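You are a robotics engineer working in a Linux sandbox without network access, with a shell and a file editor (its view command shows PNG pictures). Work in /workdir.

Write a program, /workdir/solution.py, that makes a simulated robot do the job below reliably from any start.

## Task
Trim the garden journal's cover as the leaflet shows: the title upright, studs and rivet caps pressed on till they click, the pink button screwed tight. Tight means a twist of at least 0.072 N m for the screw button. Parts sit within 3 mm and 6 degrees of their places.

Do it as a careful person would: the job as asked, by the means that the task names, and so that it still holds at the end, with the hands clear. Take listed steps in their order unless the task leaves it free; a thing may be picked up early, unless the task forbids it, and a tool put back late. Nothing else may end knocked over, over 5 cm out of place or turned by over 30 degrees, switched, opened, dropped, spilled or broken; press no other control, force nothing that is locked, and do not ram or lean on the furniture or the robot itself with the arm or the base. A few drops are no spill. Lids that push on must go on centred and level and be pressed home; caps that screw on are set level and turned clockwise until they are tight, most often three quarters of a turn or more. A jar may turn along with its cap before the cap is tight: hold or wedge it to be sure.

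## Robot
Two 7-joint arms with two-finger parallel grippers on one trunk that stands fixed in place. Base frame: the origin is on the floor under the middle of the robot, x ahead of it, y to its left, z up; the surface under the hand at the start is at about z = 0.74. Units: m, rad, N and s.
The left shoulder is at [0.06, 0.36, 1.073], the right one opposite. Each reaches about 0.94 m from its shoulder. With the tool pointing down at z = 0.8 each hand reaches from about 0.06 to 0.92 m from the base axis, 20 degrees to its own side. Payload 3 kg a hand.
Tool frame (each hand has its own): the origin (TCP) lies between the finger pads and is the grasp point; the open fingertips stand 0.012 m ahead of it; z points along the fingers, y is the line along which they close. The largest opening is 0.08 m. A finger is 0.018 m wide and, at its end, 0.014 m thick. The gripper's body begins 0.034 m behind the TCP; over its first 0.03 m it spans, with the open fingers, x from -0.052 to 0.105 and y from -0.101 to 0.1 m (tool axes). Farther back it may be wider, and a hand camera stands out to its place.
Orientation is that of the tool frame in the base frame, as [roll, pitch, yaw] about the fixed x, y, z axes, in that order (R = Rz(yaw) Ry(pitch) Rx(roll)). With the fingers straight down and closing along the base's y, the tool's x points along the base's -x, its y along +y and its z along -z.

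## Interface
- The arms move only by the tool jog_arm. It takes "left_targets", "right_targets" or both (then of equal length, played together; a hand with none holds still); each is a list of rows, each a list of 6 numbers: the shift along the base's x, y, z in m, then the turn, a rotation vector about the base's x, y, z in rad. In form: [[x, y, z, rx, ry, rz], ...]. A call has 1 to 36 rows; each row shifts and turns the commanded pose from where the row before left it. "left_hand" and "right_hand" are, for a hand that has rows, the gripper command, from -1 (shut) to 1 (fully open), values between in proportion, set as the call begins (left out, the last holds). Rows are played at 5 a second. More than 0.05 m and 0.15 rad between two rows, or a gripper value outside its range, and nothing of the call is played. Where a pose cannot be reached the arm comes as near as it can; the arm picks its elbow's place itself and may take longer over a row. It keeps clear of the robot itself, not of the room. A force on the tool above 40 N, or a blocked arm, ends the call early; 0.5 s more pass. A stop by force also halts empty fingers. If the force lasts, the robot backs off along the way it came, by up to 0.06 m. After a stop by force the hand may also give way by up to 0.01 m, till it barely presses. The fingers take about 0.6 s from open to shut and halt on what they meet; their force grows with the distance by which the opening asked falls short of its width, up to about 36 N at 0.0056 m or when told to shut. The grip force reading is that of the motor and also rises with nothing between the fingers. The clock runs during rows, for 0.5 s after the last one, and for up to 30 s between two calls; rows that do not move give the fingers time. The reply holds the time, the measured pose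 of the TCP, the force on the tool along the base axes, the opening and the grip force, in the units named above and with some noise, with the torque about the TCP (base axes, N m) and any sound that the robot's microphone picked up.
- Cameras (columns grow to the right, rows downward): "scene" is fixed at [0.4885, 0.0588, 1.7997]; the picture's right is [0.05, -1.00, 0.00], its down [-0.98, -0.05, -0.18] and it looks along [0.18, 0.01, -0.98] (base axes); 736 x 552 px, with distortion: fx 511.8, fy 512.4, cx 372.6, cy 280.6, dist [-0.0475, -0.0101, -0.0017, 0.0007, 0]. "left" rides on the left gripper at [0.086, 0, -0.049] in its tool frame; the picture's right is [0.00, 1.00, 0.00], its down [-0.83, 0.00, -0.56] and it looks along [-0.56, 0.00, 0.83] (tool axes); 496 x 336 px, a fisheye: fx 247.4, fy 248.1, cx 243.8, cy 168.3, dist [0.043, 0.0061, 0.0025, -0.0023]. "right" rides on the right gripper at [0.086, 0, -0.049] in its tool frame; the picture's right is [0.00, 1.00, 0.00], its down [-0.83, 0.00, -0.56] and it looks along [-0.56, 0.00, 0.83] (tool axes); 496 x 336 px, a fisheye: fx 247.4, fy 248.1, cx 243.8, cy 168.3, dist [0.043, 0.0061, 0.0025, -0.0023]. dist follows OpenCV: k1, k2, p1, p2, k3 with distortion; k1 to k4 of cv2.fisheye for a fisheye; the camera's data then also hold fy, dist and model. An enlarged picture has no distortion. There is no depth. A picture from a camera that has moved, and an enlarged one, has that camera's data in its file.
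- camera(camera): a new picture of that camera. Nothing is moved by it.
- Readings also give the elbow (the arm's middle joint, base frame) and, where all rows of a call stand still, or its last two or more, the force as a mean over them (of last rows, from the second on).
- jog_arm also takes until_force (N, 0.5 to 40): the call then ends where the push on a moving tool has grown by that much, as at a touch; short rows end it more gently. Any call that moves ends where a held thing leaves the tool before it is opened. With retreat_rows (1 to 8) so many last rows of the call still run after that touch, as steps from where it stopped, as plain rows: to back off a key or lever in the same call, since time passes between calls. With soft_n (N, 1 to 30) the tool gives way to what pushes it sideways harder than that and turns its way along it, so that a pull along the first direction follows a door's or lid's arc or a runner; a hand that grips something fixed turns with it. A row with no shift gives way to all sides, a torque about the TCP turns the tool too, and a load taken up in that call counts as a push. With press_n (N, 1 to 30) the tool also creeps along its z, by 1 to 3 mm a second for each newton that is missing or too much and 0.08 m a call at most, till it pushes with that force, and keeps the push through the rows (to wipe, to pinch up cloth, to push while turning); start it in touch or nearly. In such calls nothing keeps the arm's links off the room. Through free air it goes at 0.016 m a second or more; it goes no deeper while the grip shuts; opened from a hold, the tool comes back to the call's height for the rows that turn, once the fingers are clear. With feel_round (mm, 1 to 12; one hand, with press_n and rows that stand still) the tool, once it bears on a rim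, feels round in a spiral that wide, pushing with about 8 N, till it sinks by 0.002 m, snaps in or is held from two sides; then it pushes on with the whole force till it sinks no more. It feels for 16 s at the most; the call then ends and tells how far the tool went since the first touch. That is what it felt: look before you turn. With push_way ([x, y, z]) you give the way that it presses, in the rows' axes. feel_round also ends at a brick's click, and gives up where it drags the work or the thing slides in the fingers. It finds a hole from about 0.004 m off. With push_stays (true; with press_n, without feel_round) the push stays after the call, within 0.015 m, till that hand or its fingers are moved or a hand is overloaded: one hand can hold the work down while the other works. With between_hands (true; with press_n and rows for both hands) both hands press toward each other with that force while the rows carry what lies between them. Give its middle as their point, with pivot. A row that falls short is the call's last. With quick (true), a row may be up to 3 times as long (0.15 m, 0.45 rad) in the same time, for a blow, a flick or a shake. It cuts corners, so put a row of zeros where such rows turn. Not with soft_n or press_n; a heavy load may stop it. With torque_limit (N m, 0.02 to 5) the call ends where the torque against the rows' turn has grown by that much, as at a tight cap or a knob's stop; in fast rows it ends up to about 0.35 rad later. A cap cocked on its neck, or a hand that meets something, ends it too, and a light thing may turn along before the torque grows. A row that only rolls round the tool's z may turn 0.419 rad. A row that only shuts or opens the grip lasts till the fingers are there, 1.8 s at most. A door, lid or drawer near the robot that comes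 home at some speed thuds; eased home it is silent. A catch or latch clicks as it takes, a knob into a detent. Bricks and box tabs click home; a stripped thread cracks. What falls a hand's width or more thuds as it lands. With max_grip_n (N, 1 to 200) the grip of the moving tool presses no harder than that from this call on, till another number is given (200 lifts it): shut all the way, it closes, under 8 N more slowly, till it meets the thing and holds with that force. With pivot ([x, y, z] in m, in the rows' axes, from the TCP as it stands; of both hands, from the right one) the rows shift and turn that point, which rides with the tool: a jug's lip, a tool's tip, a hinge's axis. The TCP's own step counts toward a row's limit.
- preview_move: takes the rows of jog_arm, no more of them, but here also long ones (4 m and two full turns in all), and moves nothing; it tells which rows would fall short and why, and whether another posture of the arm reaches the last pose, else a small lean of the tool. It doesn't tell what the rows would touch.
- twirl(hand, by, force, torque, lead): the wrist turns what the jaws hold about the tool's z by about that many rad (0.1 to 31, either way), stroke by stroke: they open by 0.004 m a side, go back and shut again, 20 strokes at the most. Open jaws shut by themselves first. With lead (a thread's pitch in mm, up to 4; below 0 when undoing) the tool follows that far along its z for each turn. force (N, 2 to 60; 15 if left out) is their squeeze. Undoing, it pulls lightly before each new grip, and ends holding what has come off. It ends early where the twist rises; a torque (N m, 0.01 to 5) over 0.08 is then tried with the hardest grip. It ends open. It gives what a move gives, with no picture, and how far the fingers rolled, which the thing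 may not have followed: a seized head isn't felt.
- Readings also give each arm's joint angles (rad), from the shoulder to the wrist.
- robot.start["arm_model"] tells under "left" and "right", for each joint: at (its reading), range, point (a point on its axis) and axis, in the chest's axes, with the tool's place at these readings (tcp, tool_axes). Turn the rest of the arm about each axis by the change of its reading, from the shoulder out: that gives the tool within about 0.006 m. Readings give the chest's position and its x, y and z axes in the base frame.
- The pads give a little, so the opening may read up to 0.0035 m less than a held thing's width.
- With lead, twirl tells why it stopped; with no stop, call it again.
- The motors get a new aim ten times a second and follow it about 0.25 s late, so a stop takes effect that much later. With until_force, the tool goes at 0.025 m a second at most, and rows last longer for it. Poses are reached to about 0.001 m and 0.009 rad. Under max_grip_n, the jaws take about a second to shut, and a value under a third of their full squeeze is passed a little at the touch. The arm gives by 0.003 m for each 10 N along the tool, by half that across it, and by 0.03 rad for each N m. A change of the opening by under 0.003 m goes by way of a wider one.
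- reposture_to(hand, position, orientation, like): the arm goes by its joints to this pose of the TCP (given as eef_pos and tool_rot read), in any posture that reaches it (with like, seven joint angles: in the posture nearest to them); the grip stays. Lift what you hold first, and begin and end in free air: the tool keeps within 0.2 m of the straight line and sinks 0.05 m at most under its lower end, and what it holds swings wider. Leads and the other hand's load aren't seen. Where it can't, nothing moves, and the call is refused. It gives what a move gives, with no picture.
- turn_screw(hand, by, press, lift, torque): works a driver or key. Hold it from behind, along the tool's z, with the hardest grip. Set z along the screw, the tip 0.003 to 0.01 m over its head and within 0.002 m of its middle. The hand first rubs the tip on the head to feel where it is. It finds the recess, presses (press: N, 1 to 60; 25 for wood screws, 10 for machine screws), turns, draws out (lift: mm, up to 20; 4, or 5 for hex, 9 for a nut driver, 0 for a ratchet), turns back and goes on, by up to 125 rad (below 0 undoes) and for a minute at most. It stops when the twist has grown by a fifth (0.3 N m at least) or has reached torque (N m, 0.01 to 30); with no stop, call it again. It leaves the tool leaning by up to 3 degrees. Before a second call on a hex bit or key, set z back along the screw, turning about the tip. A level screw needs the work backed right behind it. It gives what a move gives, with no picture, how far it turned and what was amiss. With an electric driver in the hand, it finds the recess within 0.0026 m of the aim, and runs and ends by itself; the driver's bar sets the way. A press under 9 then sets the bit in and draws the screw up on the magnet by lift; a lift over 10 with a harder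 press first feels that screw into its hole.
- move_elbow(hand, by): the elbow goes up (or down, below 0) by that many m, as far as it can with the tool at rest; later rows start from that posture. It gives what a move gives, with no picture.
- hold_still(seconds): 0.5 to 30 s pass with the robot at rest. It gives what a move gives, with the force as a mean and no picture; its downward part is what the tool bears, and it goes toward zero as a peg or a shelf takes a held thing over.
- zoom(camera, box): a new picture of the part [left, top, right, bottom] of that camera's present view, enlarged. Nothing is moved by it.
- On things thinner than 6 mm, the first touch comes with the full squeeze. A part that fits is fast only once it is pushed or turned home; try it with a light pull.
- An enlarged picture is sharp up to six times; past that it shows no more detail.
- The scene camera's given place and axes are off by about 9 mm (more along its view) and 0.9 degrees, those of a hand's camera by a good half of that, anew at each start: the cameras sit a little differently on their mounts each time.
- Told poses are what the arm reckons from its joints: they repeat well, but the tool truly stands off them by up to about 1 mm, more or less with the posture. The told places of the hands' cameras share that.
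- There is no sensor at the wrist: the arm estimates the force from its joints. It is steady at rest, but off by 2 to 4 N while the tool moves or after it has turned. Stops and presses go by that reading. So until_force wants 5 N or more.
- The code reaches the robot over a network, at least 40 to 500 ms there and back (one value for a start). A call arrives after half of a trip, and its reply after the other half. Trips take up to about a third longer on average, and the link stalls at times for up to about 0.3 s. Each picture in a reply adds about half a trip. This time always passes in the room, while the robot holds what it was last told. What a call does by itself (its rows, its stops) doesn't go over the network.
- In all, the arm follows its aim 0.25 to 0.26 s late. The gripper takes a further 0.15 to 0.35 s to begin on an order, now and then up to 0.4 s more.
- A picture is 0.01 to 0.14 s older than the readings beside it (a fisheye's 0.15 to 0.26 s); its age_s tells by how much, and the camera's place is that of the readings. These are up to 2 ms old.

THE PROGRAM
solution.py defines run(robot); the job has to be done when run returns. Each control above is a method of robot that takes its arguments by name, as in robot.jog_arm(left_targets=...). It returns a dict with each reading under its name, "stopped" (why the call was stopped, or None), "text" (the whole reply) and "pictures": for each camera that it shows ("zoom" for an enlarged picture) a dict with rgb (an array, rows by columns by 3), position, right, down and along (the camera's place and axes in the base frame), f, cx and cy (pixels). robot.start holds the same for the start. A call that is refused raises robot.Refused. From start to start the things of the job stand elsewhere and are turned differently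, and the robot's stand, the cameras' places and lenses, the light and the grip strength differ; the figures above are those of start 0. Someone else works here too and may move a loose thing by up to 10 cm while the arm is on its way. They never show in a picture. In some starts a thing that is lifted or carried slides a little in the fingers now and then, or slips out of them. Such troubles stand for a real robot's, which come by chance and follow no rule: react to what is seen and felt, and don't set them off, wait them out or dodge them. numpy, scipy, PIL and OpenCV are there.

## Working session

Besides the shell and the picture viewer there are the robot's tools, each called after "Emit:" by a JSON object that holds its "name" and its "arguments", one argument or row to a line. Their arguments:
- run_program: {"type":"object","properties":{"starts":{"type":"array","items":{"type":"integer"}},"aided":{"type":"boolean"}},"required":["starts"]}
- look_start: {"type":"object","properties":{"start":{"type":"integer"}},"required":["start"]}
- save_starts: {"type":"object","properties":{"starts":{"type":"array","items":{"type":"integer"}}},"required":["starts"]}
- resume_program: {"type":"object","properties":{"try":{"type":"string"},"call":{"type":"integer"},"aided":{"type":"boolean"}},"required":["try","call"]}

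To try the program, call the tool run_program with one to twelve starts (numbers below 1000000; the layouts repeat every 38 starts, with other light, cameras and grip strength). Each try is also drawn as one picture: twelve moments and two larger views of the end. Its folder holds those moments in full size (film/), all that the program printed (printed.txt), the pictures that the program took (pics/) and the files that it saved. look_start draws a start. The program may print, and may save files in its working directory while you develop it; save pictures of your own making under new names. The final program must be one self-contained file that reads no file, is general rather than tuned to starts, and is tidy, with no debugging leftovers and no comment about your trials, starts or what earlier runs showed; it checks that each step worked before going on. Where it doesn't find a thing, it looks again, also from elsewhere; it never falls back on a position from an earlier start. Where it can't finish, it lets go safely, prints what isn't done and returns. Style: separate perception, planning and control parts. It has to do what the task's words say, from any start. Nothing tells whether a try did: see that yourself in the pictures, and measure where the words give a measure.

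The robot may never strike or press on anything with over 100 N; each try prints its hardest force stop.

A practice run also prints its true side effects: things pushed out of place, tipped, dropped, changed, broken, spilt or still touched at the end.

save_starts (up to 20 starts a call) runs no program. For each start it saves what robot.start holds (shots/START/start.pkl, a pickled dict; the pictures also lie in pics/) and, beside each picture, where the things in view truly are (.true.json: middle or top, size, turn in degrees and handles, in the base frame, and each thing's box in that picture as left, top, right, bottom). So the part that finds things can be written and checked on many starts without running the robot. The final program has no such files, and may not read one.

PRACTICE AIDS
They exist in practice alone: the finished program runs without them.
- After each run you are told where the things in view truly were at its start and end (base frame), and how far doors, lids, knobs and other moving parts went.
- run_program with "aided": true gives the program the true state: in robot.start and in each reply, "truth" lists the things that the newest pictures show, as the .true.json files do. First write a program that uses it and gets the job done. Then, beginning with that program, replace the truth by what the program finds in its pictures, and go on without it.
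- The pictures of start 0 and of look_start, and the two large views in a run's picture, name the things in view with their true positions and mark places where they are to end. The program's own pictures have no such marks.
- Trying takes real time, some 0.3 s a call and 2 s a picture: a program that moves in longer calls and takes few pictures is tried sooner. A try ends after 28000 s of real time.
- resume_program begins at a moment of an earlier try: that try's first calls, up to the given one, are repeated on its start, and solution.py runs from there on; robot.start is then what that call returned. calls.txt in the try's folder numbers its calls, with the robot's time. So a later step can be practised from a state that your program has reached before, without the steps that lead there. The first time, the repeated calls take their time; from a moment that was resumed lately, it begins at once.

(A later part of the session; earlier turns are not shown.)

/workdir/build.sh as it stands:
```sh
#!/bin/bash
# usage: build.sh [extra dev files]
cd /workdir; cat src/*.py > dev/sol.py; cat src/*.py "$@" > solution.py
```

Emit:
{"name": "run_program", "arguments": {
  "starts": [50,58,63,96,99,100,101,114,118,119,121,122],
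  "aided": true
}}

```text
start 50: the program ran to its end; ended at 1362 s after 569 calls; force stops 0; side effects: none; picture: runs/039_start50/film.png
truly, at the start (base frame, m): title card middle [0.662, 0.298, 0.758], turned -53.0 degrees; label frame middle [0.61, 0.258, 0.759], turned -53.0 degrees; lace rosette middle [0.532, 0.243, 0.759], turned -53.0 degrees; copper bezel middle [0.582, 0.177, 0.76], turned -53.0 degrees; key charm middle [0.738, -0.268, 0.759], turned -114.0 degrees; corner stud middle [0.666, -0.174, 0.746], turned -97.0 degrees; corner stud middle [0.597, -0.322, 0.746], turned 130.0 degrees; corner stud middle [0.653, -0.428, 0.746], turned -125.0 degrees; corner stud middle [0.832, -0.074, 0.746], turned 150.0 degrees; rivet cap middle [0.577, -0.242, 0.745], turned 63.0 degrees; rivet cap middle [0.5, -0.114, 0.745], turned 128.0 degrees; rivet cap middle [0.723, -0.17, 0.745], turned -87.0 degrees; screw button middle [0.484, -0.035, 0.748], turned -171.0 degrees; peg board middle [0.604, 0.254, 0.751], turned -53.0 degrees; garden journal middle [0.69, 0.0, 0.774], turned -90.0 degrees; charm rest middle [0.738, -0.268, 0.751], turned -114.0 degrees
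truly, at the end (base frame, m): title card middle [0.74, -0.004, 0.783], turned -90.0 degrees; label frame middle [0.74, -0.004, 0.787], turned -90.0 degrees; lace rosette middle [0.682, -0.005, 0.784], turned -30.0 degrees; copper bezel middle [0.681, -0.005, 0.789], turned -67.0 degrees; key charm middle [0.628, -0.006, 0.784], turned -90.0 degrees; corner stud middle [0.775, -0.058, 0.788], turned -60.0 degrees; corner stud middle [0.607, 0.049, 0.788], turned 160.0 degrees; corner stud middle [0.607, -0.059, 0.788], turned -101.0 degrees; corner stud middle [0.775, 0.05, 0.788], turned -138.0 degrees; rivet cap middle [0.74, -0.039, 0.795], turned 81.0 degrees; rivet cap middle [0.74, 0.031, 0.795], turned 146.0 degrees; rivet cap middle [0.628, 0.019, 0.792], turned -66.0 degrees; screw button middle [0.681, -0.004, 0.8], turned 168.0 degrees; peg board middle [0.592, 0.276, 0.751], turned -49.0 degrees
Setback: DROPPED title card.
Setback: the part did not come up with the fingers.
Setback: DROPPED key charm.
Setback: DROPPED screw button.
Setback: DROPPED corner stud.
Setback: DROPPED corner stud.
The cover is trimmed: 7 caps and studs clicked, and the button took 0.11 N m.

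start 58: the program ran to its end; ended at 1165 s after 471 calls; force stops 0; side effects: none; picture: runs/039_start58/film.png
truly, at the start (base frame, m): title card middle [0.677, 0.306, 0.758], turned -83.0 degrees; label frame middle [0.612, 0.298, 0.759], turned -83.0 degrees; lace rosette middle [0.536, 0.323, 0.759], turned -83.0 degrees; copper bezel middle [0.547, 0.241, 0.76], turned -83.0 degrees; key charm middle [0.817, -0.081, 0.759], turned -94.0 degrees; corner stud middle [0.747, -0.072, 0.746], turned -133.0 degrees; corner stud middle [0.837, -0.233, 0.746], turned -178.0 degrees; corner stud middle [0.766, -0.23, 0.746], turned 121.0 degrees; corner stud middle [0.616, -0.241, 0.746], turned -47.0 degrees; rivet cap middle [0.797, 0.235, 0.745], turned -130.0 degrees; rivet cap middle [0.408, -0.161, 0.745], turned 72.0 degrees; rivet cap middle [0.519, -0.044, 0.745], turned -91.0 degrees; screw button middle [0.698, -0.112, 0.748], turned -19.0 degrees; peg board middle [0.605, 0.297, 0.751], turned -83.0 degrees; charm rest middle [0.817, -0.08, 0.751], turned -94.0 degrees; garden journal middle [0.69, 0.1, 0.774], turned -90.0 degrees
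truly, at the end (base frame, m): title card middle [0.738, 0.097, 0.783], turned -90.0 degrees; label frame middle [0.738, 0.097, 0.787], turned -90.0 degrees; lace rosette middle [0.679, 0.096, 0.784], turned -60.0 degrees; copper bezel middle [0.679, 0.097, 0.789], turned -101.0 degrees; key charm middle [0.627, 0.094, 0.784], turned -90.0 degrees; corner stud middle [0.773, 0.151, 0.788], turned 116.0 degrees; corner stud middle [0.605, 0.15, 0.788], turned -109.0 degrees; corner stud middle [0.774, 0.043, 0.788], turned -111.0 degrees; corner stud middle [0.606, 0.042, 0.788], turned -26.0 degrees; rivet cap middle [0.738, 0.132, 0.795], turned -138.0 degrees; rivet cap middle [0.626, 0.12, 0.792], turned 81.0 degrees; rivet cap middle [0.738, 0.062, 0.795], turned -72.0 degrees; screw button middle [0.679, 0.097, 0.8], turned -20.0 degrees; peg board middle [0.605, 0.297, 0.751], turned -83.0 degrees
Setback: DROPPED key charm.
Setback: DROPPED copper bezel.
Setback: DROPPED screw button.
Setback: DROPPED corner stud.
Setback: the part does not lie in the fingers as it should.
The cover is trimmed: 7 caps and studs clicked, and the button took 0.11 N m.

start 63: the program ran to its end; ended at 1330 s after 545 calls; force stops 1, the hardest at 40 N; side effects: none; picture: runs/039_start63/film.png
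truly, at the start (base frame, m): title card middle [0.678, 0.296, 0.758], turned -98.0 degrees; label frame middle [0.614, 0.306, 0.759], turned -98.0 degrees; lace rosette middle [0.548, 0.351, 0.759], turned -98.0 degrees; copper bezel middle [0.536, 0.269, 0.76], turned -98.0 degrees; key charm middle [0.809, -0.208, 0.759], turned -74.0 degrees; corner stud middle [0.76, -0.092, 0.746], turned -57.0 degrees; corner stud middle [0.622, -0.091, 0.746], turned -10.0 degrees; corner stud middle [0.54, -0.018, 0.746], turned 65.0 degrees; corner stud middle [0.661, -0.251, 0.746], turned -90.0 degrees; rivet cap middle [0.545, 0.099, 0.745], turned -130.0 degrees; rivet cap middle [0.821, -0.123, 0.745], turned -118.0 degrees; rivet cap middle [0.498, 0.093, 0.745], turned 168.0 degrees; screw button middle [0.562, -0.106, 0.748], turned 109.0 degrees; peg board middle [0.606, 0.307, 0.751], turned -98.0 degrees; charm rest middle [0.809, -0.207, 0.751], turned -74.0 degrees; garden journal middle [0.69, 0.05, 0.774], turned -90.0 degrees
truly, at the end (base frame, m): title card middle [0.739, 0.045, 0.783], turned -90.0 degrees; label frame middle [0.739, 0.046, 0.787], turned -90.0 degrees; lace rosette middle [0.68, 0.045, 0.784], turned -90.0 degrees; copper bezel middle [0.681, 0.045, 0.789], turned -108.0 degrees; key charm middle [0.627, 0.043, 0.784], turned -90.0 degrees; corner stud middle [0.607, 0.1, 0.788], turned -36.0 degrees; corner stud middle [0.775, 0.1, 0.788], turned -40.0 degrees; corner stud middle [0.775, -0.008, 0.788], turned 35.0 degrees; corner stud middle [0.607, -0.008, 0.788], turned -70.0 degrees; rivet cap middle [0.74, 0.081, 0.795], turned -180.0 degrees; rivet cap middle [0.74, 0.011, 0.795], turned -69.0 degrees; rivet cap middle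 [0.628, 0.07, 0.792], turned 179.0 degrees; screw button middle [0.681, 0.046, 0.8], turned 106.0 degrees; peg board middle [0.606, 0.307, 0.751], turned -99.0 degrees
Setback: DROPPED title card.
Setback: DROPPED label frame.
Setback: DROPPED key charm.
Setback: DROPPED rivet cap.
Setback: the part is not where it was seen.
Setback: DROPPED lace rosette.
Setback: DROPPED screw button.
The cover is trimmed: 7 caps and studs clicked, and the button took 0.11 N m.

start 96: the program ran to its end; ended at 1259 s after 488 calls; force stops 0; side effects: none; picture: runs/039_start96/film.png
truly, at the start (base frame, m): title card middle [0.677, 0.306, 0.758], turned -83.0 degrees; label frame middle [0.612, 0.298, 0.759], turned -83.0 degrees; lace rosette middle [0.536, 0.323, 0.759], turned -83.0 degrees; copper bezel middle [0.547, 0.241, 0.76], turned -83.0 degrees; key charm middle [0.817, -0.081, 0.759], turned -94.0 degrees; corner stud middle [0.747, -0.072, 0.746], turned -133.0 degrees; corner stud middle [0.837, -0.233, 0.746], turned -178.0 degrees; corner stud middle [0.766, -0.23, 0.746], turned 121.0 degrees; corner stud middle [0.616, -0.241, 0.746], turned -47.0 degrees; rivet cap middle [0.797, 0.235, 0.745], turned -130.0 degrees; rivet cap middle [0.408, -0.161, 0.745], turned 72.0 degrees; rivet cap middle [0.519, -0.044, 0.745], turned -91.0 degrees; screw button middle [0.698, -0.112, 0.748], turned -19.0 degrees; peg board middle [0.605, 0.297, 0.751], turned -83.0 degrees; garden journal middle [0.69, 0.1, 0.774], turned -90.0 degrees; charm rest middle [0.817, -0.08, 0.751], turned -94.0 degrees
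truly, at the end (base frame, m): title card middle [0.74, 0.096, 0.783], turned -90.0 degrees; label frame middle [0.74, 0.096, 0.787], turned -90.0 degrees; lace rosette middle [0.681, 0.096, 0.784], turned -60.0 degrees; copper bezel middle [0.681, 0.096, 0.789], turned -93.0 degrees; key charm middle [0.628, 0.095, 0.784], turned -90.0 degrees; corner stud middle [0.775, 0.15, 0.788], turned 171.0 degrees; corner stud middle [0.775, 0.042, 0.788], turned 163.0 degrees; corner stud middle [0.607, 0.15, 0.788], turned 151.0 degrees; corner stud middle [0.607, 0.042, 0.788], turned -27.0 degrees; rivet cap middle [0.74, 0.131, 0.795], turned -130.0 degrees; rivet cap middle [0.628, 0.12, 0.792], turned 82.0 degrees; rivet cap middle [0.74, 0.061, 0.795], turned -71.0 degrees; screw button middle [0.681, 0.096, 0.8], turned -14.0 degrees; peg board middle [0.605, 0.296, 0.751], turned -83.0 degrees
Setback: DROPPED key charm.
Setback: DROPPED rivet cap.
Setback: DROPPED corner stud.
Setback: DROPPED corner stud.
The cover is trimmed: 7 caps and studs clicked, and the button took 0.11 N m.

start 99: the program ran to its end; ended at 1173 s after 528 calls; force stops 0; side effects: none; picture: runs/039_start99/film.png
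truly, at the start (base frame, m): title card middle [0.67, 0.335, 0.758], turned -106.0 degrees; label frame middle [0.608, 0.353, 0.759], turned -106.0 degrees; lace rosette middle [0.549, 0.407, 0.759], turned -106.0 degrees; copper bezel middle [0.525, 0.327, 0.76], turned -106.0 degrees; key charm middle [0.692, -0.14, 0.759], turned -98.0 degrees; corner stud middle [0.481, 0.177, 0.746], turned -56.0 degrees; corner stud middle [0.439, -0.044, 0.746], turned 67.0 degrees; corner stud middle [0.748, -0.1, 0.746], turned -59.0 degrees; corner stud middle [0.811, -0.128, 0.746], turned 101.0 degrees; rivet cap middle [0.578, -0.159, 0.745], turned 75.0 degrees; rivet cap middle [0.511, 0.018, 0.745], turned -179.0 degrees; rivet cap middle [0.557, -0.265, 0.745], turned 95.0 degrees; screw button middle [0.747, -0.05, 0.748], turned -165.0 degrees; charm rest middle [0.692, -0.139, 0.751], turned -98.0 degrees; peg board middle [0.601, 0.356, 0.751], turned -106.0 degrees; garden journal middle [0.69, 0.1, 0.774], turned -90.0 degrees
truly, at the end (base frame, m): title card middle [0.739, 0.095, 0.783], turned -90.0 degrees; label frame middle [0.739, 0.095, 0.787], turned -90.0 degrees; lace rosette middle [0.68, 0.095, 0.784], turned -30.0 degrees; copper bezel middle [0.68, 0.096, 0.789], turned -135.0 degrees; key charm middle [0.627, 0.093, 0.784], turned -91.0 degrees; corner stud middle [0.774, 0.042, 0.788], turned -47.0 degrees; corner stud middle [0.606, 0.041, 0.788], turned 57.0 degrees; corner stud middle [0.774, 0.15, 0.788], turned -59.0 degrees; corner stud middle [0.606, 0.149, 0.788], turned 147.0 degrees; rivet cap middle [0.739, 0.061, 0.795], turned 96.0 degrees; rivet cap middle [0.739, 0.131, 0.795], turned -160.0 degrees; rivet cap middle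 [0.627, 0.119, 0.792], turned 127.0 degrees; screw button middle [0.68, 0.096, 0.8], turned -169.0 degrees; peg board middle [0.601, 0.355, 0.751], turned -106.0 degrees
Setback: DROPPED title card.
Setback: DROPPED key charm.
Setback: DROPPED rivet cap.
Setback: DROPPED lace rosette.
Setback: DROPPED copper bezel.
Setback: DROPPED corner stud.
Setback: DROPPED corner stud.
The cover is trimmed: 7 caps and studs clicked, and the button took 0.11 N m.

start 100: the program ran to its end; ended at 1553 s after 616 calls; force stops 0; side effects: none; picture: runs/039_start100/film.png
truly, at the start (base frame, m): title card middle [0.699, 0.319, 0.758], turned -120.0 degrees; label frame middle [0.643, 0.351, 0.759], turned -120.0 degrees; lace rosette middle [0.598, 0.418, 0.759], turned -120.0 degrees; copper bezel middle [0.557, 0.346, 0.76], turned -120.0 degrees; key charm middle [0.73, -0.137, 0.759], turned -76.0 degrees; corner stud middle [0.791, -0.288, 0.746], turned 125.0 degrees; corner stud middle [0.568, -0.238, 0.746], turned 20.0 degrees; corner stud middle [0.83, -0.075, 0.746], turned 136.0 degrees; corner stud middle [0.638, -0.076, 0.746], turned 51.0 degrees; rivet cap middle [0.834, -0.257, 0.745], turned 64.0 degrees; rivet cap middle [0.777, -0.032, 0.745], turned 72.0 degrees; rivet cap middle [0.582, -0.193, 0.745], turned -18.0 degrees; screw button middle [0.647, -0.264, 0.748], turned -27.0 degrees; garden journal middle [0.69, 0.1, 0.774], turned -90.0 degrees; peg board middle [0.637, 0.355, 0.751], turned -120.0 degrees; charm rest middle [0.73, -0.136, 0.751], turned -76.0 degrees
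truly, at the end (base frame, m): title card middle [0.74, 0.096, 0.783], turned -90.0 degrees; label frame middle [0.739, 0.096, 0.787], turned -90.0 degrees; lace rosette middle [0.681, 0.095, 0.784], turned -120.0 degrees; copper bezel middle [0.68, 0.096, 0.789], turned -142.0 degrees; key charm middle [0.628, 0.094, 0.784], turned -90.0 degrees; corner stud middle [0.607, 0.15, 0.788], turned 66.0 degrees; corner stud middle [0.607, 0.042, 0.788], turned 41.0 degrees; corner stud middle [0.775, 0.042, 0.788], turned 137.0 degrees; corner stud middle [0.775, 0.15, 0.788], turned 28.0 degrees; rivet cap middle [0.74, 0.131, 0.795], turned 99.0 degrees; rivet cap middle [0.74, 0.061, 0.795], turned 62.0 degrees; rivet cap middle [0.628, 0.12, 0.792], turned 15.0 degrees; screw button middle [0.681, 0.096, 0.8], turned -12.0 degrees; peg board middle [0.637, 0.355, 0.751], turned -120.0 degrees
Setback: DROPPED title card.
Setback: DROPPED label frame.
Setback: DROPPED key charm.
Setback: DROPPED rivet cap.
Setback: the part did not come up with the fingers.
Setback: DROPPED lace rosette.
Setback: DROPPED copper bezel.
Setback: DROPPED screw button.
Setback: DROPPED corner stud.
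The cover is trimmed: 7 caps and studs clicked, and the button took 0.11 N m.

start 101: the program ran to its end; ended at 2678 s after 969 calls; force stops 0; side effects: none; picture: runs/039_start101/film.png
truly, at the start (base frame, m): title card middle [0.678, 0.296, 0.758], turned -98.0 degrees; label frame middle [0.614, 0.306, 0.759], turned -98.0 degrees; lace rosette middle [0.548, 0.351, 0.759], turned -98.0 degrees; copper bezel middle [0.536, 0.269, 0.76], turned -98.0 degrees; key charm middle [0.809, -0.208, 0.759], turned -74.0 degrees; corner stud middle [0.76, -0.092, 0.746], turned -57.0 degrees; corner stud middle [0.622, -0.092, 0.746], turned -10.0 degrees; corner stud middle [0.54, -0.019, 0.746], turned 65.0 degrees; corner stud middle [0.661, -0.251, 0.746], turned -90.0 degrees; rivet cap middle [0.545, 0.099, 0.745], turned -130.0 degrees; rivet cap middle [0.82, -0.123, 0.745], turned -118.0 degrees; rivet cap middle [0.498, 0.093, 0.745], turned 168.0 degrees; screw button middle [0.562, -0.106, 0.748], turned 109.0 degrees; peg board middle [0.607, 0.307, 0.751], turned -98.0 degrees; charm rest middle [0.809, -0.208, 0.751], turned -74.0 degrees; garden journal middle [0.69, 0.05, 0.774], turned -90.0 degrees
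truly, at the end (base frame, m): title card middle [0.739, 0.045, 0.783], turned -90.0 degrees; label frame middle [0.74, 0.046, 0.787], turned -90.0 degrees; lace rosette middle [0.681, 0.045, 0.784], turned -30.0 degrees; copper bezel middle [0.681, 0.045, 0.789], turned -110.0 degrees; key charm middle [0.628, 0.043, 0.784], turned -90.0 degrees; corner stud middle [0.775, -0.009, 0.788], turned -116.0 degrees; corner stud middle [0.607, 0.099, 0.788], turned 0.0 degrees; corner stud middle [0.775, 0.099, 0.788], turned -15.0 degrees; corner stud middle [0.607, -0.009, 0.788], turned -45.0 degrees; rivet cap middle [0.74, 0.08, 0.795], turned -96.0 degrees; rivet cap middle [0.74, 0.01, 0.795], turned -68.0 degrees; rivet cap middle [0.628, 0.069, 0.792], turned 178.0 degrees; screw button middle [0.681, 0.045, 0.8], turned 108.0 degrees; peg board middle [0.606, 0.307, 0.751], turned -98.0 degrees
Setback: DROPPED label frame.
Setback: DROPPED key charm.
Setback: the part is not where it was seen.
Setback: no key charm is to be found.
Setback: no key charm is to be found.
Setback: no key charm is to be found.
Setback: DROPPED rivet cap.
Setback: the part is not where it was seen.
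Setback: DROPPED lace rosette.
Setback: the part did not come up with the fingers.
The cover is trimmed: 7 caps and studs clicked, and the button took 0.11 N m.

start 114: the program ran to its end; ended at 1356 s after 479 calls; force stops 0; side effects: none; picture: runs/039_start114/film.png
truly, at the start (base frame, m): title card middle [0.811, 0.305, 0.758], turned -91.0 degrees; label frame middle [0.746, 0.306, 0.759], turned -91.0 degrees; lace rosette middle [0.675, 0.343, 0.759], turned -91.0 degrees; copper bezel middle [0.673, 0.26, 0.76], turned -91.0 degrees; key charm middle [0.789, -0.154, 0.759], turned -104.0 degrees; corner stud middle [0.855, -0.237, 0.746], turned -89.0 degrees; corner stud middle [0.57, -0.045, 0.746], turned -159.0 degrees; corner stud middle [0.59, 0.145, 0.746], turned -32.0 degrees; corner stud middle [0.774, -0.348, 0.746], turned 62.0 degrees; rivet cap middle [0.639, -0.265, 0.745], turned 177.0 degrees; rivet cap middle [0.688, -0.268, 0.745], turned 158.0 degrees; rivet cap middle [0.874, 0.162, 0.745], turned 74.0 degrees; screw button middle [0.71, -0.16, 0.748], turned 102.0 degrees; peg board middle [0.739, 0.307, 0.751], turned -91.0 degrees; garden journal middle [0.74, 0.05, 0.774], turned -90.0 degrees; charm rest middle [0.789, -0.154, 0.751], turned -104.0 degrees
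truly, at the end (base frame, m): title card middle [0.789, 0.045, 0.783], turned -90.0 degrees; label frame middle [0.789, 0.045, 0.787], turned -90.0 degrees; lace rosette middle [0.73, 0.045, 0.784], turned -60.0 degrees; copper bezel middle [0.73, 0.045, 0.789], turned -111.0 degrees; key charm middle [0.678, 0.044, 0.784], turned -90.0 degrees; corner stud middle [0.657, 0.099, 0.788], turned -29.0 degrees; corner stud middle [0.825, 0.099, 0.788], turned -70.0 degrees; corner stud middle [0.825, -0.009, 0.788], turned 58.0 degrees; corner stud middle [0.657, -0.009, 0.788], turned 93.0 degrees; rivet cap middle [0.79, 0.08, 0.795], turned -167.0 degrees; rivet cap middle [0.678, 0.069, 0.792], turned -172.0 degrees; rivet cap middle [0.79, 0.01, 0.795], turned -28.0 degrees; screw button middle [0.731, 0.045, 0.8], turned 157.0 degrees
Setback: DROPPED rivet cap.
Setback: DROPPED title card.
Setback: DROPPED rivet cap.
Setback: the part cannot be fitted as it lies in the fingers.
Setback: the part did not come up with the fingers.
The cover is trimmed: 7 caps and studs clicked, and the button took 0.11 N m.

start 118: the program ran to its end; ended at 1569 s after 635 calls; force stops 0; side effects: none; picture: runs/039_start118/film.png
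truly, at the start (base frame, m): title card middle [0.688, 0.295, 0.758], turned -112.0 degrees; label frame middle [0.628, 0.319, 0.759], turned -112.0 degrees; lace rosette middle [0.573, 0.378, 0.759], turned -112.0 degrees; copper bezel middle [0.543, 0.301, 0.76], turned -112.0 degrees; key charm middle [0.715, -0.142, 0.759], turned -87.0 degrees; corner stud middle [0.819, -0.252, 0.746], turned 119.0 degrees; corner stud middle [0.452, -0.036, 0.746], turned -67.0 degrees; corner stud middle [0.814, -0.063, 0.746], turned -119.0 degrees; corner stud middle [0.502, -0.09, 0.746], turned -23.0 degrees; rivet cap middle [0.766, -0.258, 0.745], turned -70.0 degrees; rivet cap middle [0.667, -0.046, 0.745], turned 19.0 degrees; rivet cap middle [0.634, -0.068, 0.745], turned -65.0 degrees; screw button middle [0.49, -0.155, 0.748], turned 176.0 degrees; peg board middle [0.621, 0.322, 0.751], turned -112.0 degrees; charm rest middle [0.715, -0.141, 0.751], turned -87.0 degrees; garden journal middle [0.69, 0.1, 0.774], turned -90.0 degrees
truly, at the end (base frame, m): title card middle [0.738, 0.096, 0.783], turned -90.0 degrees; label frame middle [0.74, 0.096, 0.787], turned -90.0 degrees; lace rosette middle [0.681, 0.096, 0.784], turned -90.0 degrees; copper bezel middle [0.68, 0.096, 0.789], turned -132.0 degrees; key charm middle [0.627, 0.095, 0.784], turned -91.0 degrees; corner stud middle [0.606, 0.042, 0.788], turned 148.0 degrees; corner stud middle [0.774, 0.15, 0.788], turned -84.0 degrees; corner stud middle [0.606, 0.15, 0.788], turned -58.0 degrees; corner stud middle [0.774, 0.042, 0.788], turned -52.0 degrees; rivet cap middle [0.627, 0.12, 0.792], turned 74.0 degrees; rivet cap middle [0.739, 0.131, 0.795], turned -125.0 degrees; rivet cap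 middle [0.739, 0.061, 0.795], turned -56.0 degrees; screw button middle [0.68, 0.096, 0.8], turned 174.0 degrees; peg board middle [0.62, 0.322, 0.751], turned -112.0 degrees
Setback: DROPPED title card.
Setback: the part is not where it was seen.
Setback: DROPPED rivet cap.
Setback: DROPPED rivet cap.
Setback: DROPPED copper bezel.
Setback: stopped in row 12 (left hand): the held thing left the tool; the commanded pose is now the measured one.
The cover is trimmed: 7 caps and studs clicked, and the button took 0.11 N m.

start 119: the program ran to its end; ended at 1199 s after 499 calls; force stops 0; side effects: none; picture: runs/039_start119/film.png
truly, at the start (base frame, m): title card middle [0.726, 0.339, 0.758], turned -78.0 degrees; label frame middle [0.662, 0.326, 0.759], turned -78.0 degrees; lace rosette middle [0.585, 0.345, 0.759], turned -78.0 degrees; copper bezel middle [0.602, 0.264, 0.76], turned -78.0 degrees; key charm middle [0.803, -0.168, 0.759], turned -111.0 degrees; corner stud middle [0.629, -0.1, 0.746], turned -110.0 degrees; corner stud middle [0.471, -0.091, 0.746], turned -52.0 degrees; corner stud middle [0.672, -0.317, 0.746], turned -68.0 degrees; corner stud middle [0.824, -0.248, 0.746], turned 8.0 degrees; rivet cap middle [0.721, -0.259, 0.745], turned 64.0 degrees; rivet cap middle [0.734, -0.087, 0.745], turned -49.0 degrees; rivet cap middle [0.657, -0.03, 0.745], turned 53.0 degrees; screw button middle [0.677, -0.071, 0.748], turned 67.0 degrees; peg board middle [0.655, 0.324, 0.751], turned -78.0 degrees; charm rest middle [0.804, -0.167, 0.751], turned -111.0 degrees; garden journal middle [0.74, 0.1, 0.774], turned -90.0 degrees
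truly, at the end (base frame, m): title card middle [0.79, 0.096, 0.783], turned -90.0 degrees; label frame middle [0.79, 0.097, 0.787], turned -90.0 degrees; lace rosette middle [0.731, 0.096, 0.784], turned -60.0 degrees; copper bezel middle [0.731, 0.097, 0.789], turned -78.0 degrees; key charm middle [0.678, 0.095, 0.784], turned -91.0 degrees; corner stud middle [0.825, 0.15, 0.788], turned -40.0 degrees; corner stud middle [0.825, 0.042, 0.788], turned 8.0 degrees; corner stud middle [0.657, 0.042, 0.788], turned -38.0 degrees; corner stud middle [0.657, 0.15, 0.788], turned 47.0 degrees; rivet cap middle [0.79, 0.131, 0.795], turned 38.0 degrees; rivet cap middle [0.678, 0.12, 0.792], turned -39.0 degrees; rivet cap middle [0.79, 0.061, 0.795], turned 73.0 degrees; screw button middle [0.731, 0.096, 0.8], turned 68.0 degrees; peg board middle [0.658, 0.323, 0.751], turned -78.0 degrees
Setback: DROPPED label frame.
Setback: DROPPED key charm.
Setback: DROPPED rivet cap.
Setback: DROPPED rivet cap.
Setback: DROPPED screw button.
The cover is trimmed: 7 caps and studs clicked, and the button took 0.11 N m.

start 121: the program ran to its end; ended at 1231 s after 462 calls; force stops 0; side effects: none; picture: runs/039_start121/film.png
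truly, at the start (base frame, m): title card middle [0.795, 0.372, 0.758], turned -91.0 degrees; label frame middle [0.73, 0.373, 0.759], turned -91.0 degrees; lace rosette middle [0.658, 0.409, 0.759], turned -91.0 degrees; copper bezel middle [0.657, 0.326, 0.76], turned -91.0 degrees; key charm middle [0.768, -0.015, 0.759], turned -91.0 degrees; corner stud middle [0.566, -0.178, 0.746], turned 161.0 degrees; corner stud middle [0.707, 0.26, 0.746], turned -92.0 degrees; corner stud middle [0.691, -0.118, 0.746], turned 101.0 degrees; corner stud middle [0.828, -0.059, 0.746], turned -11.0 degrees; rivet cap middle [0.819, -0.014, 0.745], turned -175.0 degrees; rivet cap middle [0.505, -0.119, 0.745], turned -117.0 degrees; rivet cap middle [0.536, 0.105, 0.745], turned 51.0 degrees; screw button middle [0.65, -0.081, 0.748], turned 170.0 degrees; peg board middle [0.722, 0.373, 0.751], turned -91.0 degrees; charm rest middle [0.768, -0.015, 0.751], turned -91.0 degrees; garden journal middle [0.69, 0.15, 0.774], turned -90.0 degrees
truly, at the end (base frame, m): title card middle [0.739, 0.146, 0.783], turned -90.0 degrees; label frame middle [0.74, 0.147, 0.787], turned -90.0 degrees; lace rosette middle [0.681, 0.146, 0.784], turned -90.0 degrees; copper bezel middle [0.681, 0.146, 0.789], turned -103.0 degrees; key charm middle [0.628, 0.144, 0.784], turned -90.0 degrees; corner stud middle [0.607, 0.092, 0.788], turned 171.0 degrees; corner stud middle [0.775, 0.2, 0.788], turned -112.0 degrees; corner stud middle [0.607, 0.2, 0.788], turned 141.0 degrees; corner stud middle [0.775, 0.092, 0.788], turned 8.0 degrees; rivet cap middle [0.628, 0.17, 0.792], turned -105.0 degrees; rivet cap middle [0.74, 0.181, 0.795], turned -88.0 degrees; rivet cap middle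 [0.74, 0.111, 0.795], turned 22.0 degrees; screw button middle [0.681, 0.146, 0.8], turned -176.0 degrees
Setback: DROPPED title card.
Setback: DROPPED key charm.
Setback: DROPPED corner stud.
Setback: DROPPED corner stud.
The cover is trimmed: 7 caps and studs clicked, and the button took 0.11 N m.

start 122: the program ran to its end; ended at 1134 s after 468 calls; force stops 0; side effects: none; picture: runs/039_start122/film.png
truly, at the start (base frame, m): title card middle [0.789, 0.309, 0.758], turned -76.0 degrees; label frame middle [0.726, 0.293, 0.759], turned -76.0 degrees; lace rosette middle [0.648, 0.31, 0.759], turned -76.0 degrees; copper bezel middle [0.668, 0.229, 0.76], turned -76.0 degrees; key charm middle [0.772, -0.161, 0.759], turned -105.0 degrees; corner stud middle [0.592, -0.126, 0.746], turned 74.0 degrees; corner stud middle [0.455, -0.309, 0.746], turned -106.0 degrees; corner stud middle [0.643, -0.203, 0.746], turned -166.0 degrees; corner stud middle [0.834, -0.163, 0.746], turned 141.0 degrees; rivet cap middle [0.769, -0.246, 0.745], turned -50.0 degrees; rivet cap middle [0.812, -0.238, 0.745], turned -69.0 degrees; rivet cap middle [0.469, -0.239, 0.745], turned 88.0 degrees; screw button middle [0.635, -0.264, 0.748], turned 18.0 degrees; peg board middle [0.719, 0.292, 0.751], turned -76.0 degrees; garden journal middle [0.69, 0.0, 0.774], turned -90.0 degrees; charm rest middle [0.772, -0.16, 0.751], turned -105.0 degrees
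truly, at the end (base frame, m): title card middle [0.739, -0.004, 0.783], turned -90.0 degrees; label frame middle [0.739, -0.004, 0.787], turned -90.0 degrees; lace rosette middle [0.681, -0.005, 0.784], turned -30.0 degrees; copper bezel middle [0.681, -0.004, 0.789], turned -96.0 degrees; key charm middle [0.628, -0.006, 0.784], turned -90.0 degrees; corner stud middle [0.775, 0.05, 0.788], turned 54.0 degrees; corner stud middle [0.607, -0.059, 0.788], turned -87.0 degrees; corner stud middle [0.775, -0.058, 0.788], turned -125.0 degrees; corner stud middle [0.607, 0.049, 0.788], turned -150.0 degrees; rivet cap middle [0.74, -0.039, 0.795], turned -31.0 degrees; rivet cap middle [0.628, 0.02, 0.792], turned -39.0 degrees; rivet cap middle [0.74, 0.031, 0.795], turned 119.0 degrees; screw button middle [0.681, -0.004, 0.8], turned 41.0 degrees
Setback: DROPPED label frame.
Setback: DROPPED key charm.
Setback: DROPPED lace rosette.
The cover is trimmed: 7 caps and studs clicked, and the button took 0.11 N m.
```

```bash
cd /workdir; ./build.sh; cp solution.py good_039.py; grep -n -B4 -A2 "40 N" runs/039_start63/trace.txt | sed 's/  */ /g' | cut -c1-150; T(){ grep -vE "> use|feel_to|journal P|changed by as much" runs/$1/trace.txt | awk -v a=$2 -v b=$3 '$1>=a && $1<=b' | sed 's/  */ /g' | cut -c1-115; };  n=$(grep "INJECT key" runs/039_start101/trace.txt | tail -1 | awk '{print $1}'); T 039_start101 $n $((n+520)) | grep -v "None $" | grep -i "charm\|LANDED\|SETB\|draw" | head -70
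```

```text
97-180 448 > draw_out [<charm P[677.1 -34.2 759.5] y-85.6 t19.1 s0.92> P[679. -88.2 758.1] y-110.0 t180.0]
98-183 462 ! stopped in row 15 (right hand): the force on the tool changed by as much as was asked; the commanded pose now lies on the row's li
99-184 463 ! stopped in row 6 (right hand): the force on the tool changed by as much as was asked; the commanded pose now lies on the row's lin
100-184 463 feel_to [right 0.7581] -> 0.004005 @[679.4 -88.2 762.1] F[0.4, 0.1, 0.1] 
101:185 467 ! stopped in row 15 (right hand): the force on the tool passed its limit at 40 N (the readings are from after the stop); the command
102-185 467 draw_along [right] -> None @[ 679. -101. 757.] F[-0.9, 0.0, 2.9] 
103-187 471 > search [key charm]
149 325 > line_up [key charm (key) <grip c1.2 P[627. 69.5 796. ] y-89.9 t179.5 o31>]
149 325 INJECT key charm [] [ 744.2 -100.4 839.1]
150 328 SETBACK DROPPED key charm
153 330 LANDED (array([ 810., -191., 754.]), 170.0, 90)
153 330 > search [key charm]
157 345 > examine [<charm P[851.4 -78.4 800.6] y0.0 t0.0 s1.00> 2.762]
164 369 > examine [<charm P[857.4 -48.4 782. ] y0.0 t0.0 s1.00> 2.765]
169 386 > examine [<charm P[788.4 38.6 754.7] y0.0 t0.0 s1.00> 0.3649]
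176 407 > examine [<charm P[ 758.4 -189.4 752.7] y0.0 t0.0 s1.00> 2.981]
181 420 measure -> <charm P[ 835.5 -193.2 750.3] y170.1 t89.0 s0.65> ERR [ 0.4 -0.3 0.1] yaw 0.1 tilt 89/90
181 420 > examine [<charm P[ 835.5 -193.2 750.3] y170.1 t89.0 s0.65> 0.2089]
188 442 SETBACK the part is not where it was seen
191 453 > search [key charm]
195 466 > examine [<charm P[870.6 -80.8 782. ] y0.0 t0.0 s1.00> 2.616]
200 478 > examine [<charm P[900.6 -83.8 763.4] y0.0 t0.0 s1.00> 0.3239]
205 497 > examine [<charm P[ 759.6 -185.8 752.7] y0.0 t0.0 s1.00> 0.3105]
212 520 > examine [<charm P[ 804.6 -194.8 744.7] y0.0 t0.0 s1.00> -0.5586]
219 546 > examine [<charm P[ 864.6 -110.8 800.6] y0.0 t0.0 s1.00> -1.433]
234 605 > examine [<charm P[ 838.4 -190.3 741. ] y162.1 t0.0 s0.22> -0.05112]
301 843 SETBACK no key charm is to be found
304 848 > search [key charm]
308 861 > examine [<charm P[515.2 354.8 761.6] y0.0 t0.0 s1.00> -2.306]
315 879 > examine [<charm P[491.2 372.8 808.4] y0.0 t0.0 s1.00> -3.181]
322 899 > examine [<charm P[467.2 258.8 752.6] y0.0 t0.0 s1.00> -1.436]
329 922 > examine [<charm P[473.2 300.8 744.6] y0.0 t0.0 s1.00> -2.308]
336 947 > examine [<charm P[491.2 402.8 752.6] y0.0 t0.0 s1.00> 0.3146]
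374 1068 > examine [<charm P[ 838.5 -190.9 741. ] y161.8 t0.0 s0.21> -0.05186]
413 1199 SETBACK no key charm is to be found
416 1205 > search [key charm]
420 1218 > examine [<charm P[ 782.6 -262.1 800.6] y0.0 t0.0 s1.00> 2.355]
427 1237 > examine [<charm P[ 746.6 -259.1 800.6] y0.0 t0.0 s1.00> 1.482]
434 1261 > examine [<charm P[ 674.6 -481.1 782. ] y0.0 t0.0 s1.00> 0.6076]
441 1283 > examine [<charm P[ 674.6 -526.1 744.7] y0.0 t0.0 s1.00> -0.2656]
448 1305 > examine [<charm P[ 680.6 -301.1 800.6] y0.0 t0.0 s1.00> -1.14]
518 1541 SETBACK no key charm is to be found
521 1546 > search [key charm]
525 1559 > examine [<charm P[515.2 355.1 761.6] y0.0 t0.0 s1.00> -2.311]
532 1577 > examine [<charm P[491.2 373.1 808.4] y0.0 t0.0 s1.00> -3.182]
539 1598 > examine [<charm P[467.2 259.1 744.6] y0.0 t0.0 s1.00> -1.438]
546 1621 > examine [<charm P[473.2 301.1 744.6] y0.0 t0.0 s1.00> 0.3086]
553 1646 > examine [<charm P[521.2 397.1 744.6] y0.0 t0.0 s1.00> -0.5656]
592 1777 > examine [<charm P[ 838.7 -190.3 741. ] y161.7 t0.0 s0.22> -0.04932]
597 1788 measure -> <charm P[ 835.7 -193.3 750.6] y169.7 t89.8 s0.57> ERR [ 0.5 -0.3 -0.1] yaw -0.3 tilt 90/90
597 1788 > examine [<charm P[ 835.7 -193.3 750.6] y169.7 t89.8 s0.57> 0.2087]
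604 1810 measure -> <charm P[ 835.7 -193.2 750.3] y169.5 t89.7 s0.51> ERR [ 0.5 -0.1 -0.2] yaw -0.5 tilt 90/90
604 1810 > draw_out [<charm P[ 835.7 -193.2 750.3] y169.5 t89.7 s0.51> P[ 780.5 -188. 778.9] y-120.0 t180.0]
608 1833 draw_along [right] -> None @[ 782.1 -206.8 764.9] F[-2.6, 1.1, 6.7] 
610 1836 > search [key charm]
612 1839 > examine [<charm P[ 845.1 -202.4 741. ] y172.4 t0.0 s0.58> 0.2029]
617 1849 measure -> <charm P[ 841.1 -202.9 748. ] y173.0 t0.6 s0.83> ERR [0.9 0.2 0.5] yaw 0.0 tilt 1/180
617 1849 > examine [<charm P[ 841.1 -202.9 748. ] y173.0 t0.0 s0.83> 0.3144]
622 1856 measure -> <charm P[ 841.2 -202.9 748.2] y173.1 t1.0 s0.83> ERR [0.9 0.1 0.6] yaw 0.1 tilt 1/180
627 1868 > line_up [key charm (key) <grip c1.2 P[625.7 72.7 797.2] y-64.7 t169.9 o31>]
640 1895 measure -> <charm P[627.5 70.1 782. ] y-89.8 t0.0 s0.74> ERR [0.6 0.7 0.5] yaw 0.2 tilt 0/180
```

```bash
cd /workdir && cmp solution.py good_039.py && echo same && awk 'length>120' solution.py | wc -l && python3 dev/unused.py; wc -l solution.py
```

```text
same
0
2236 solution.py
```

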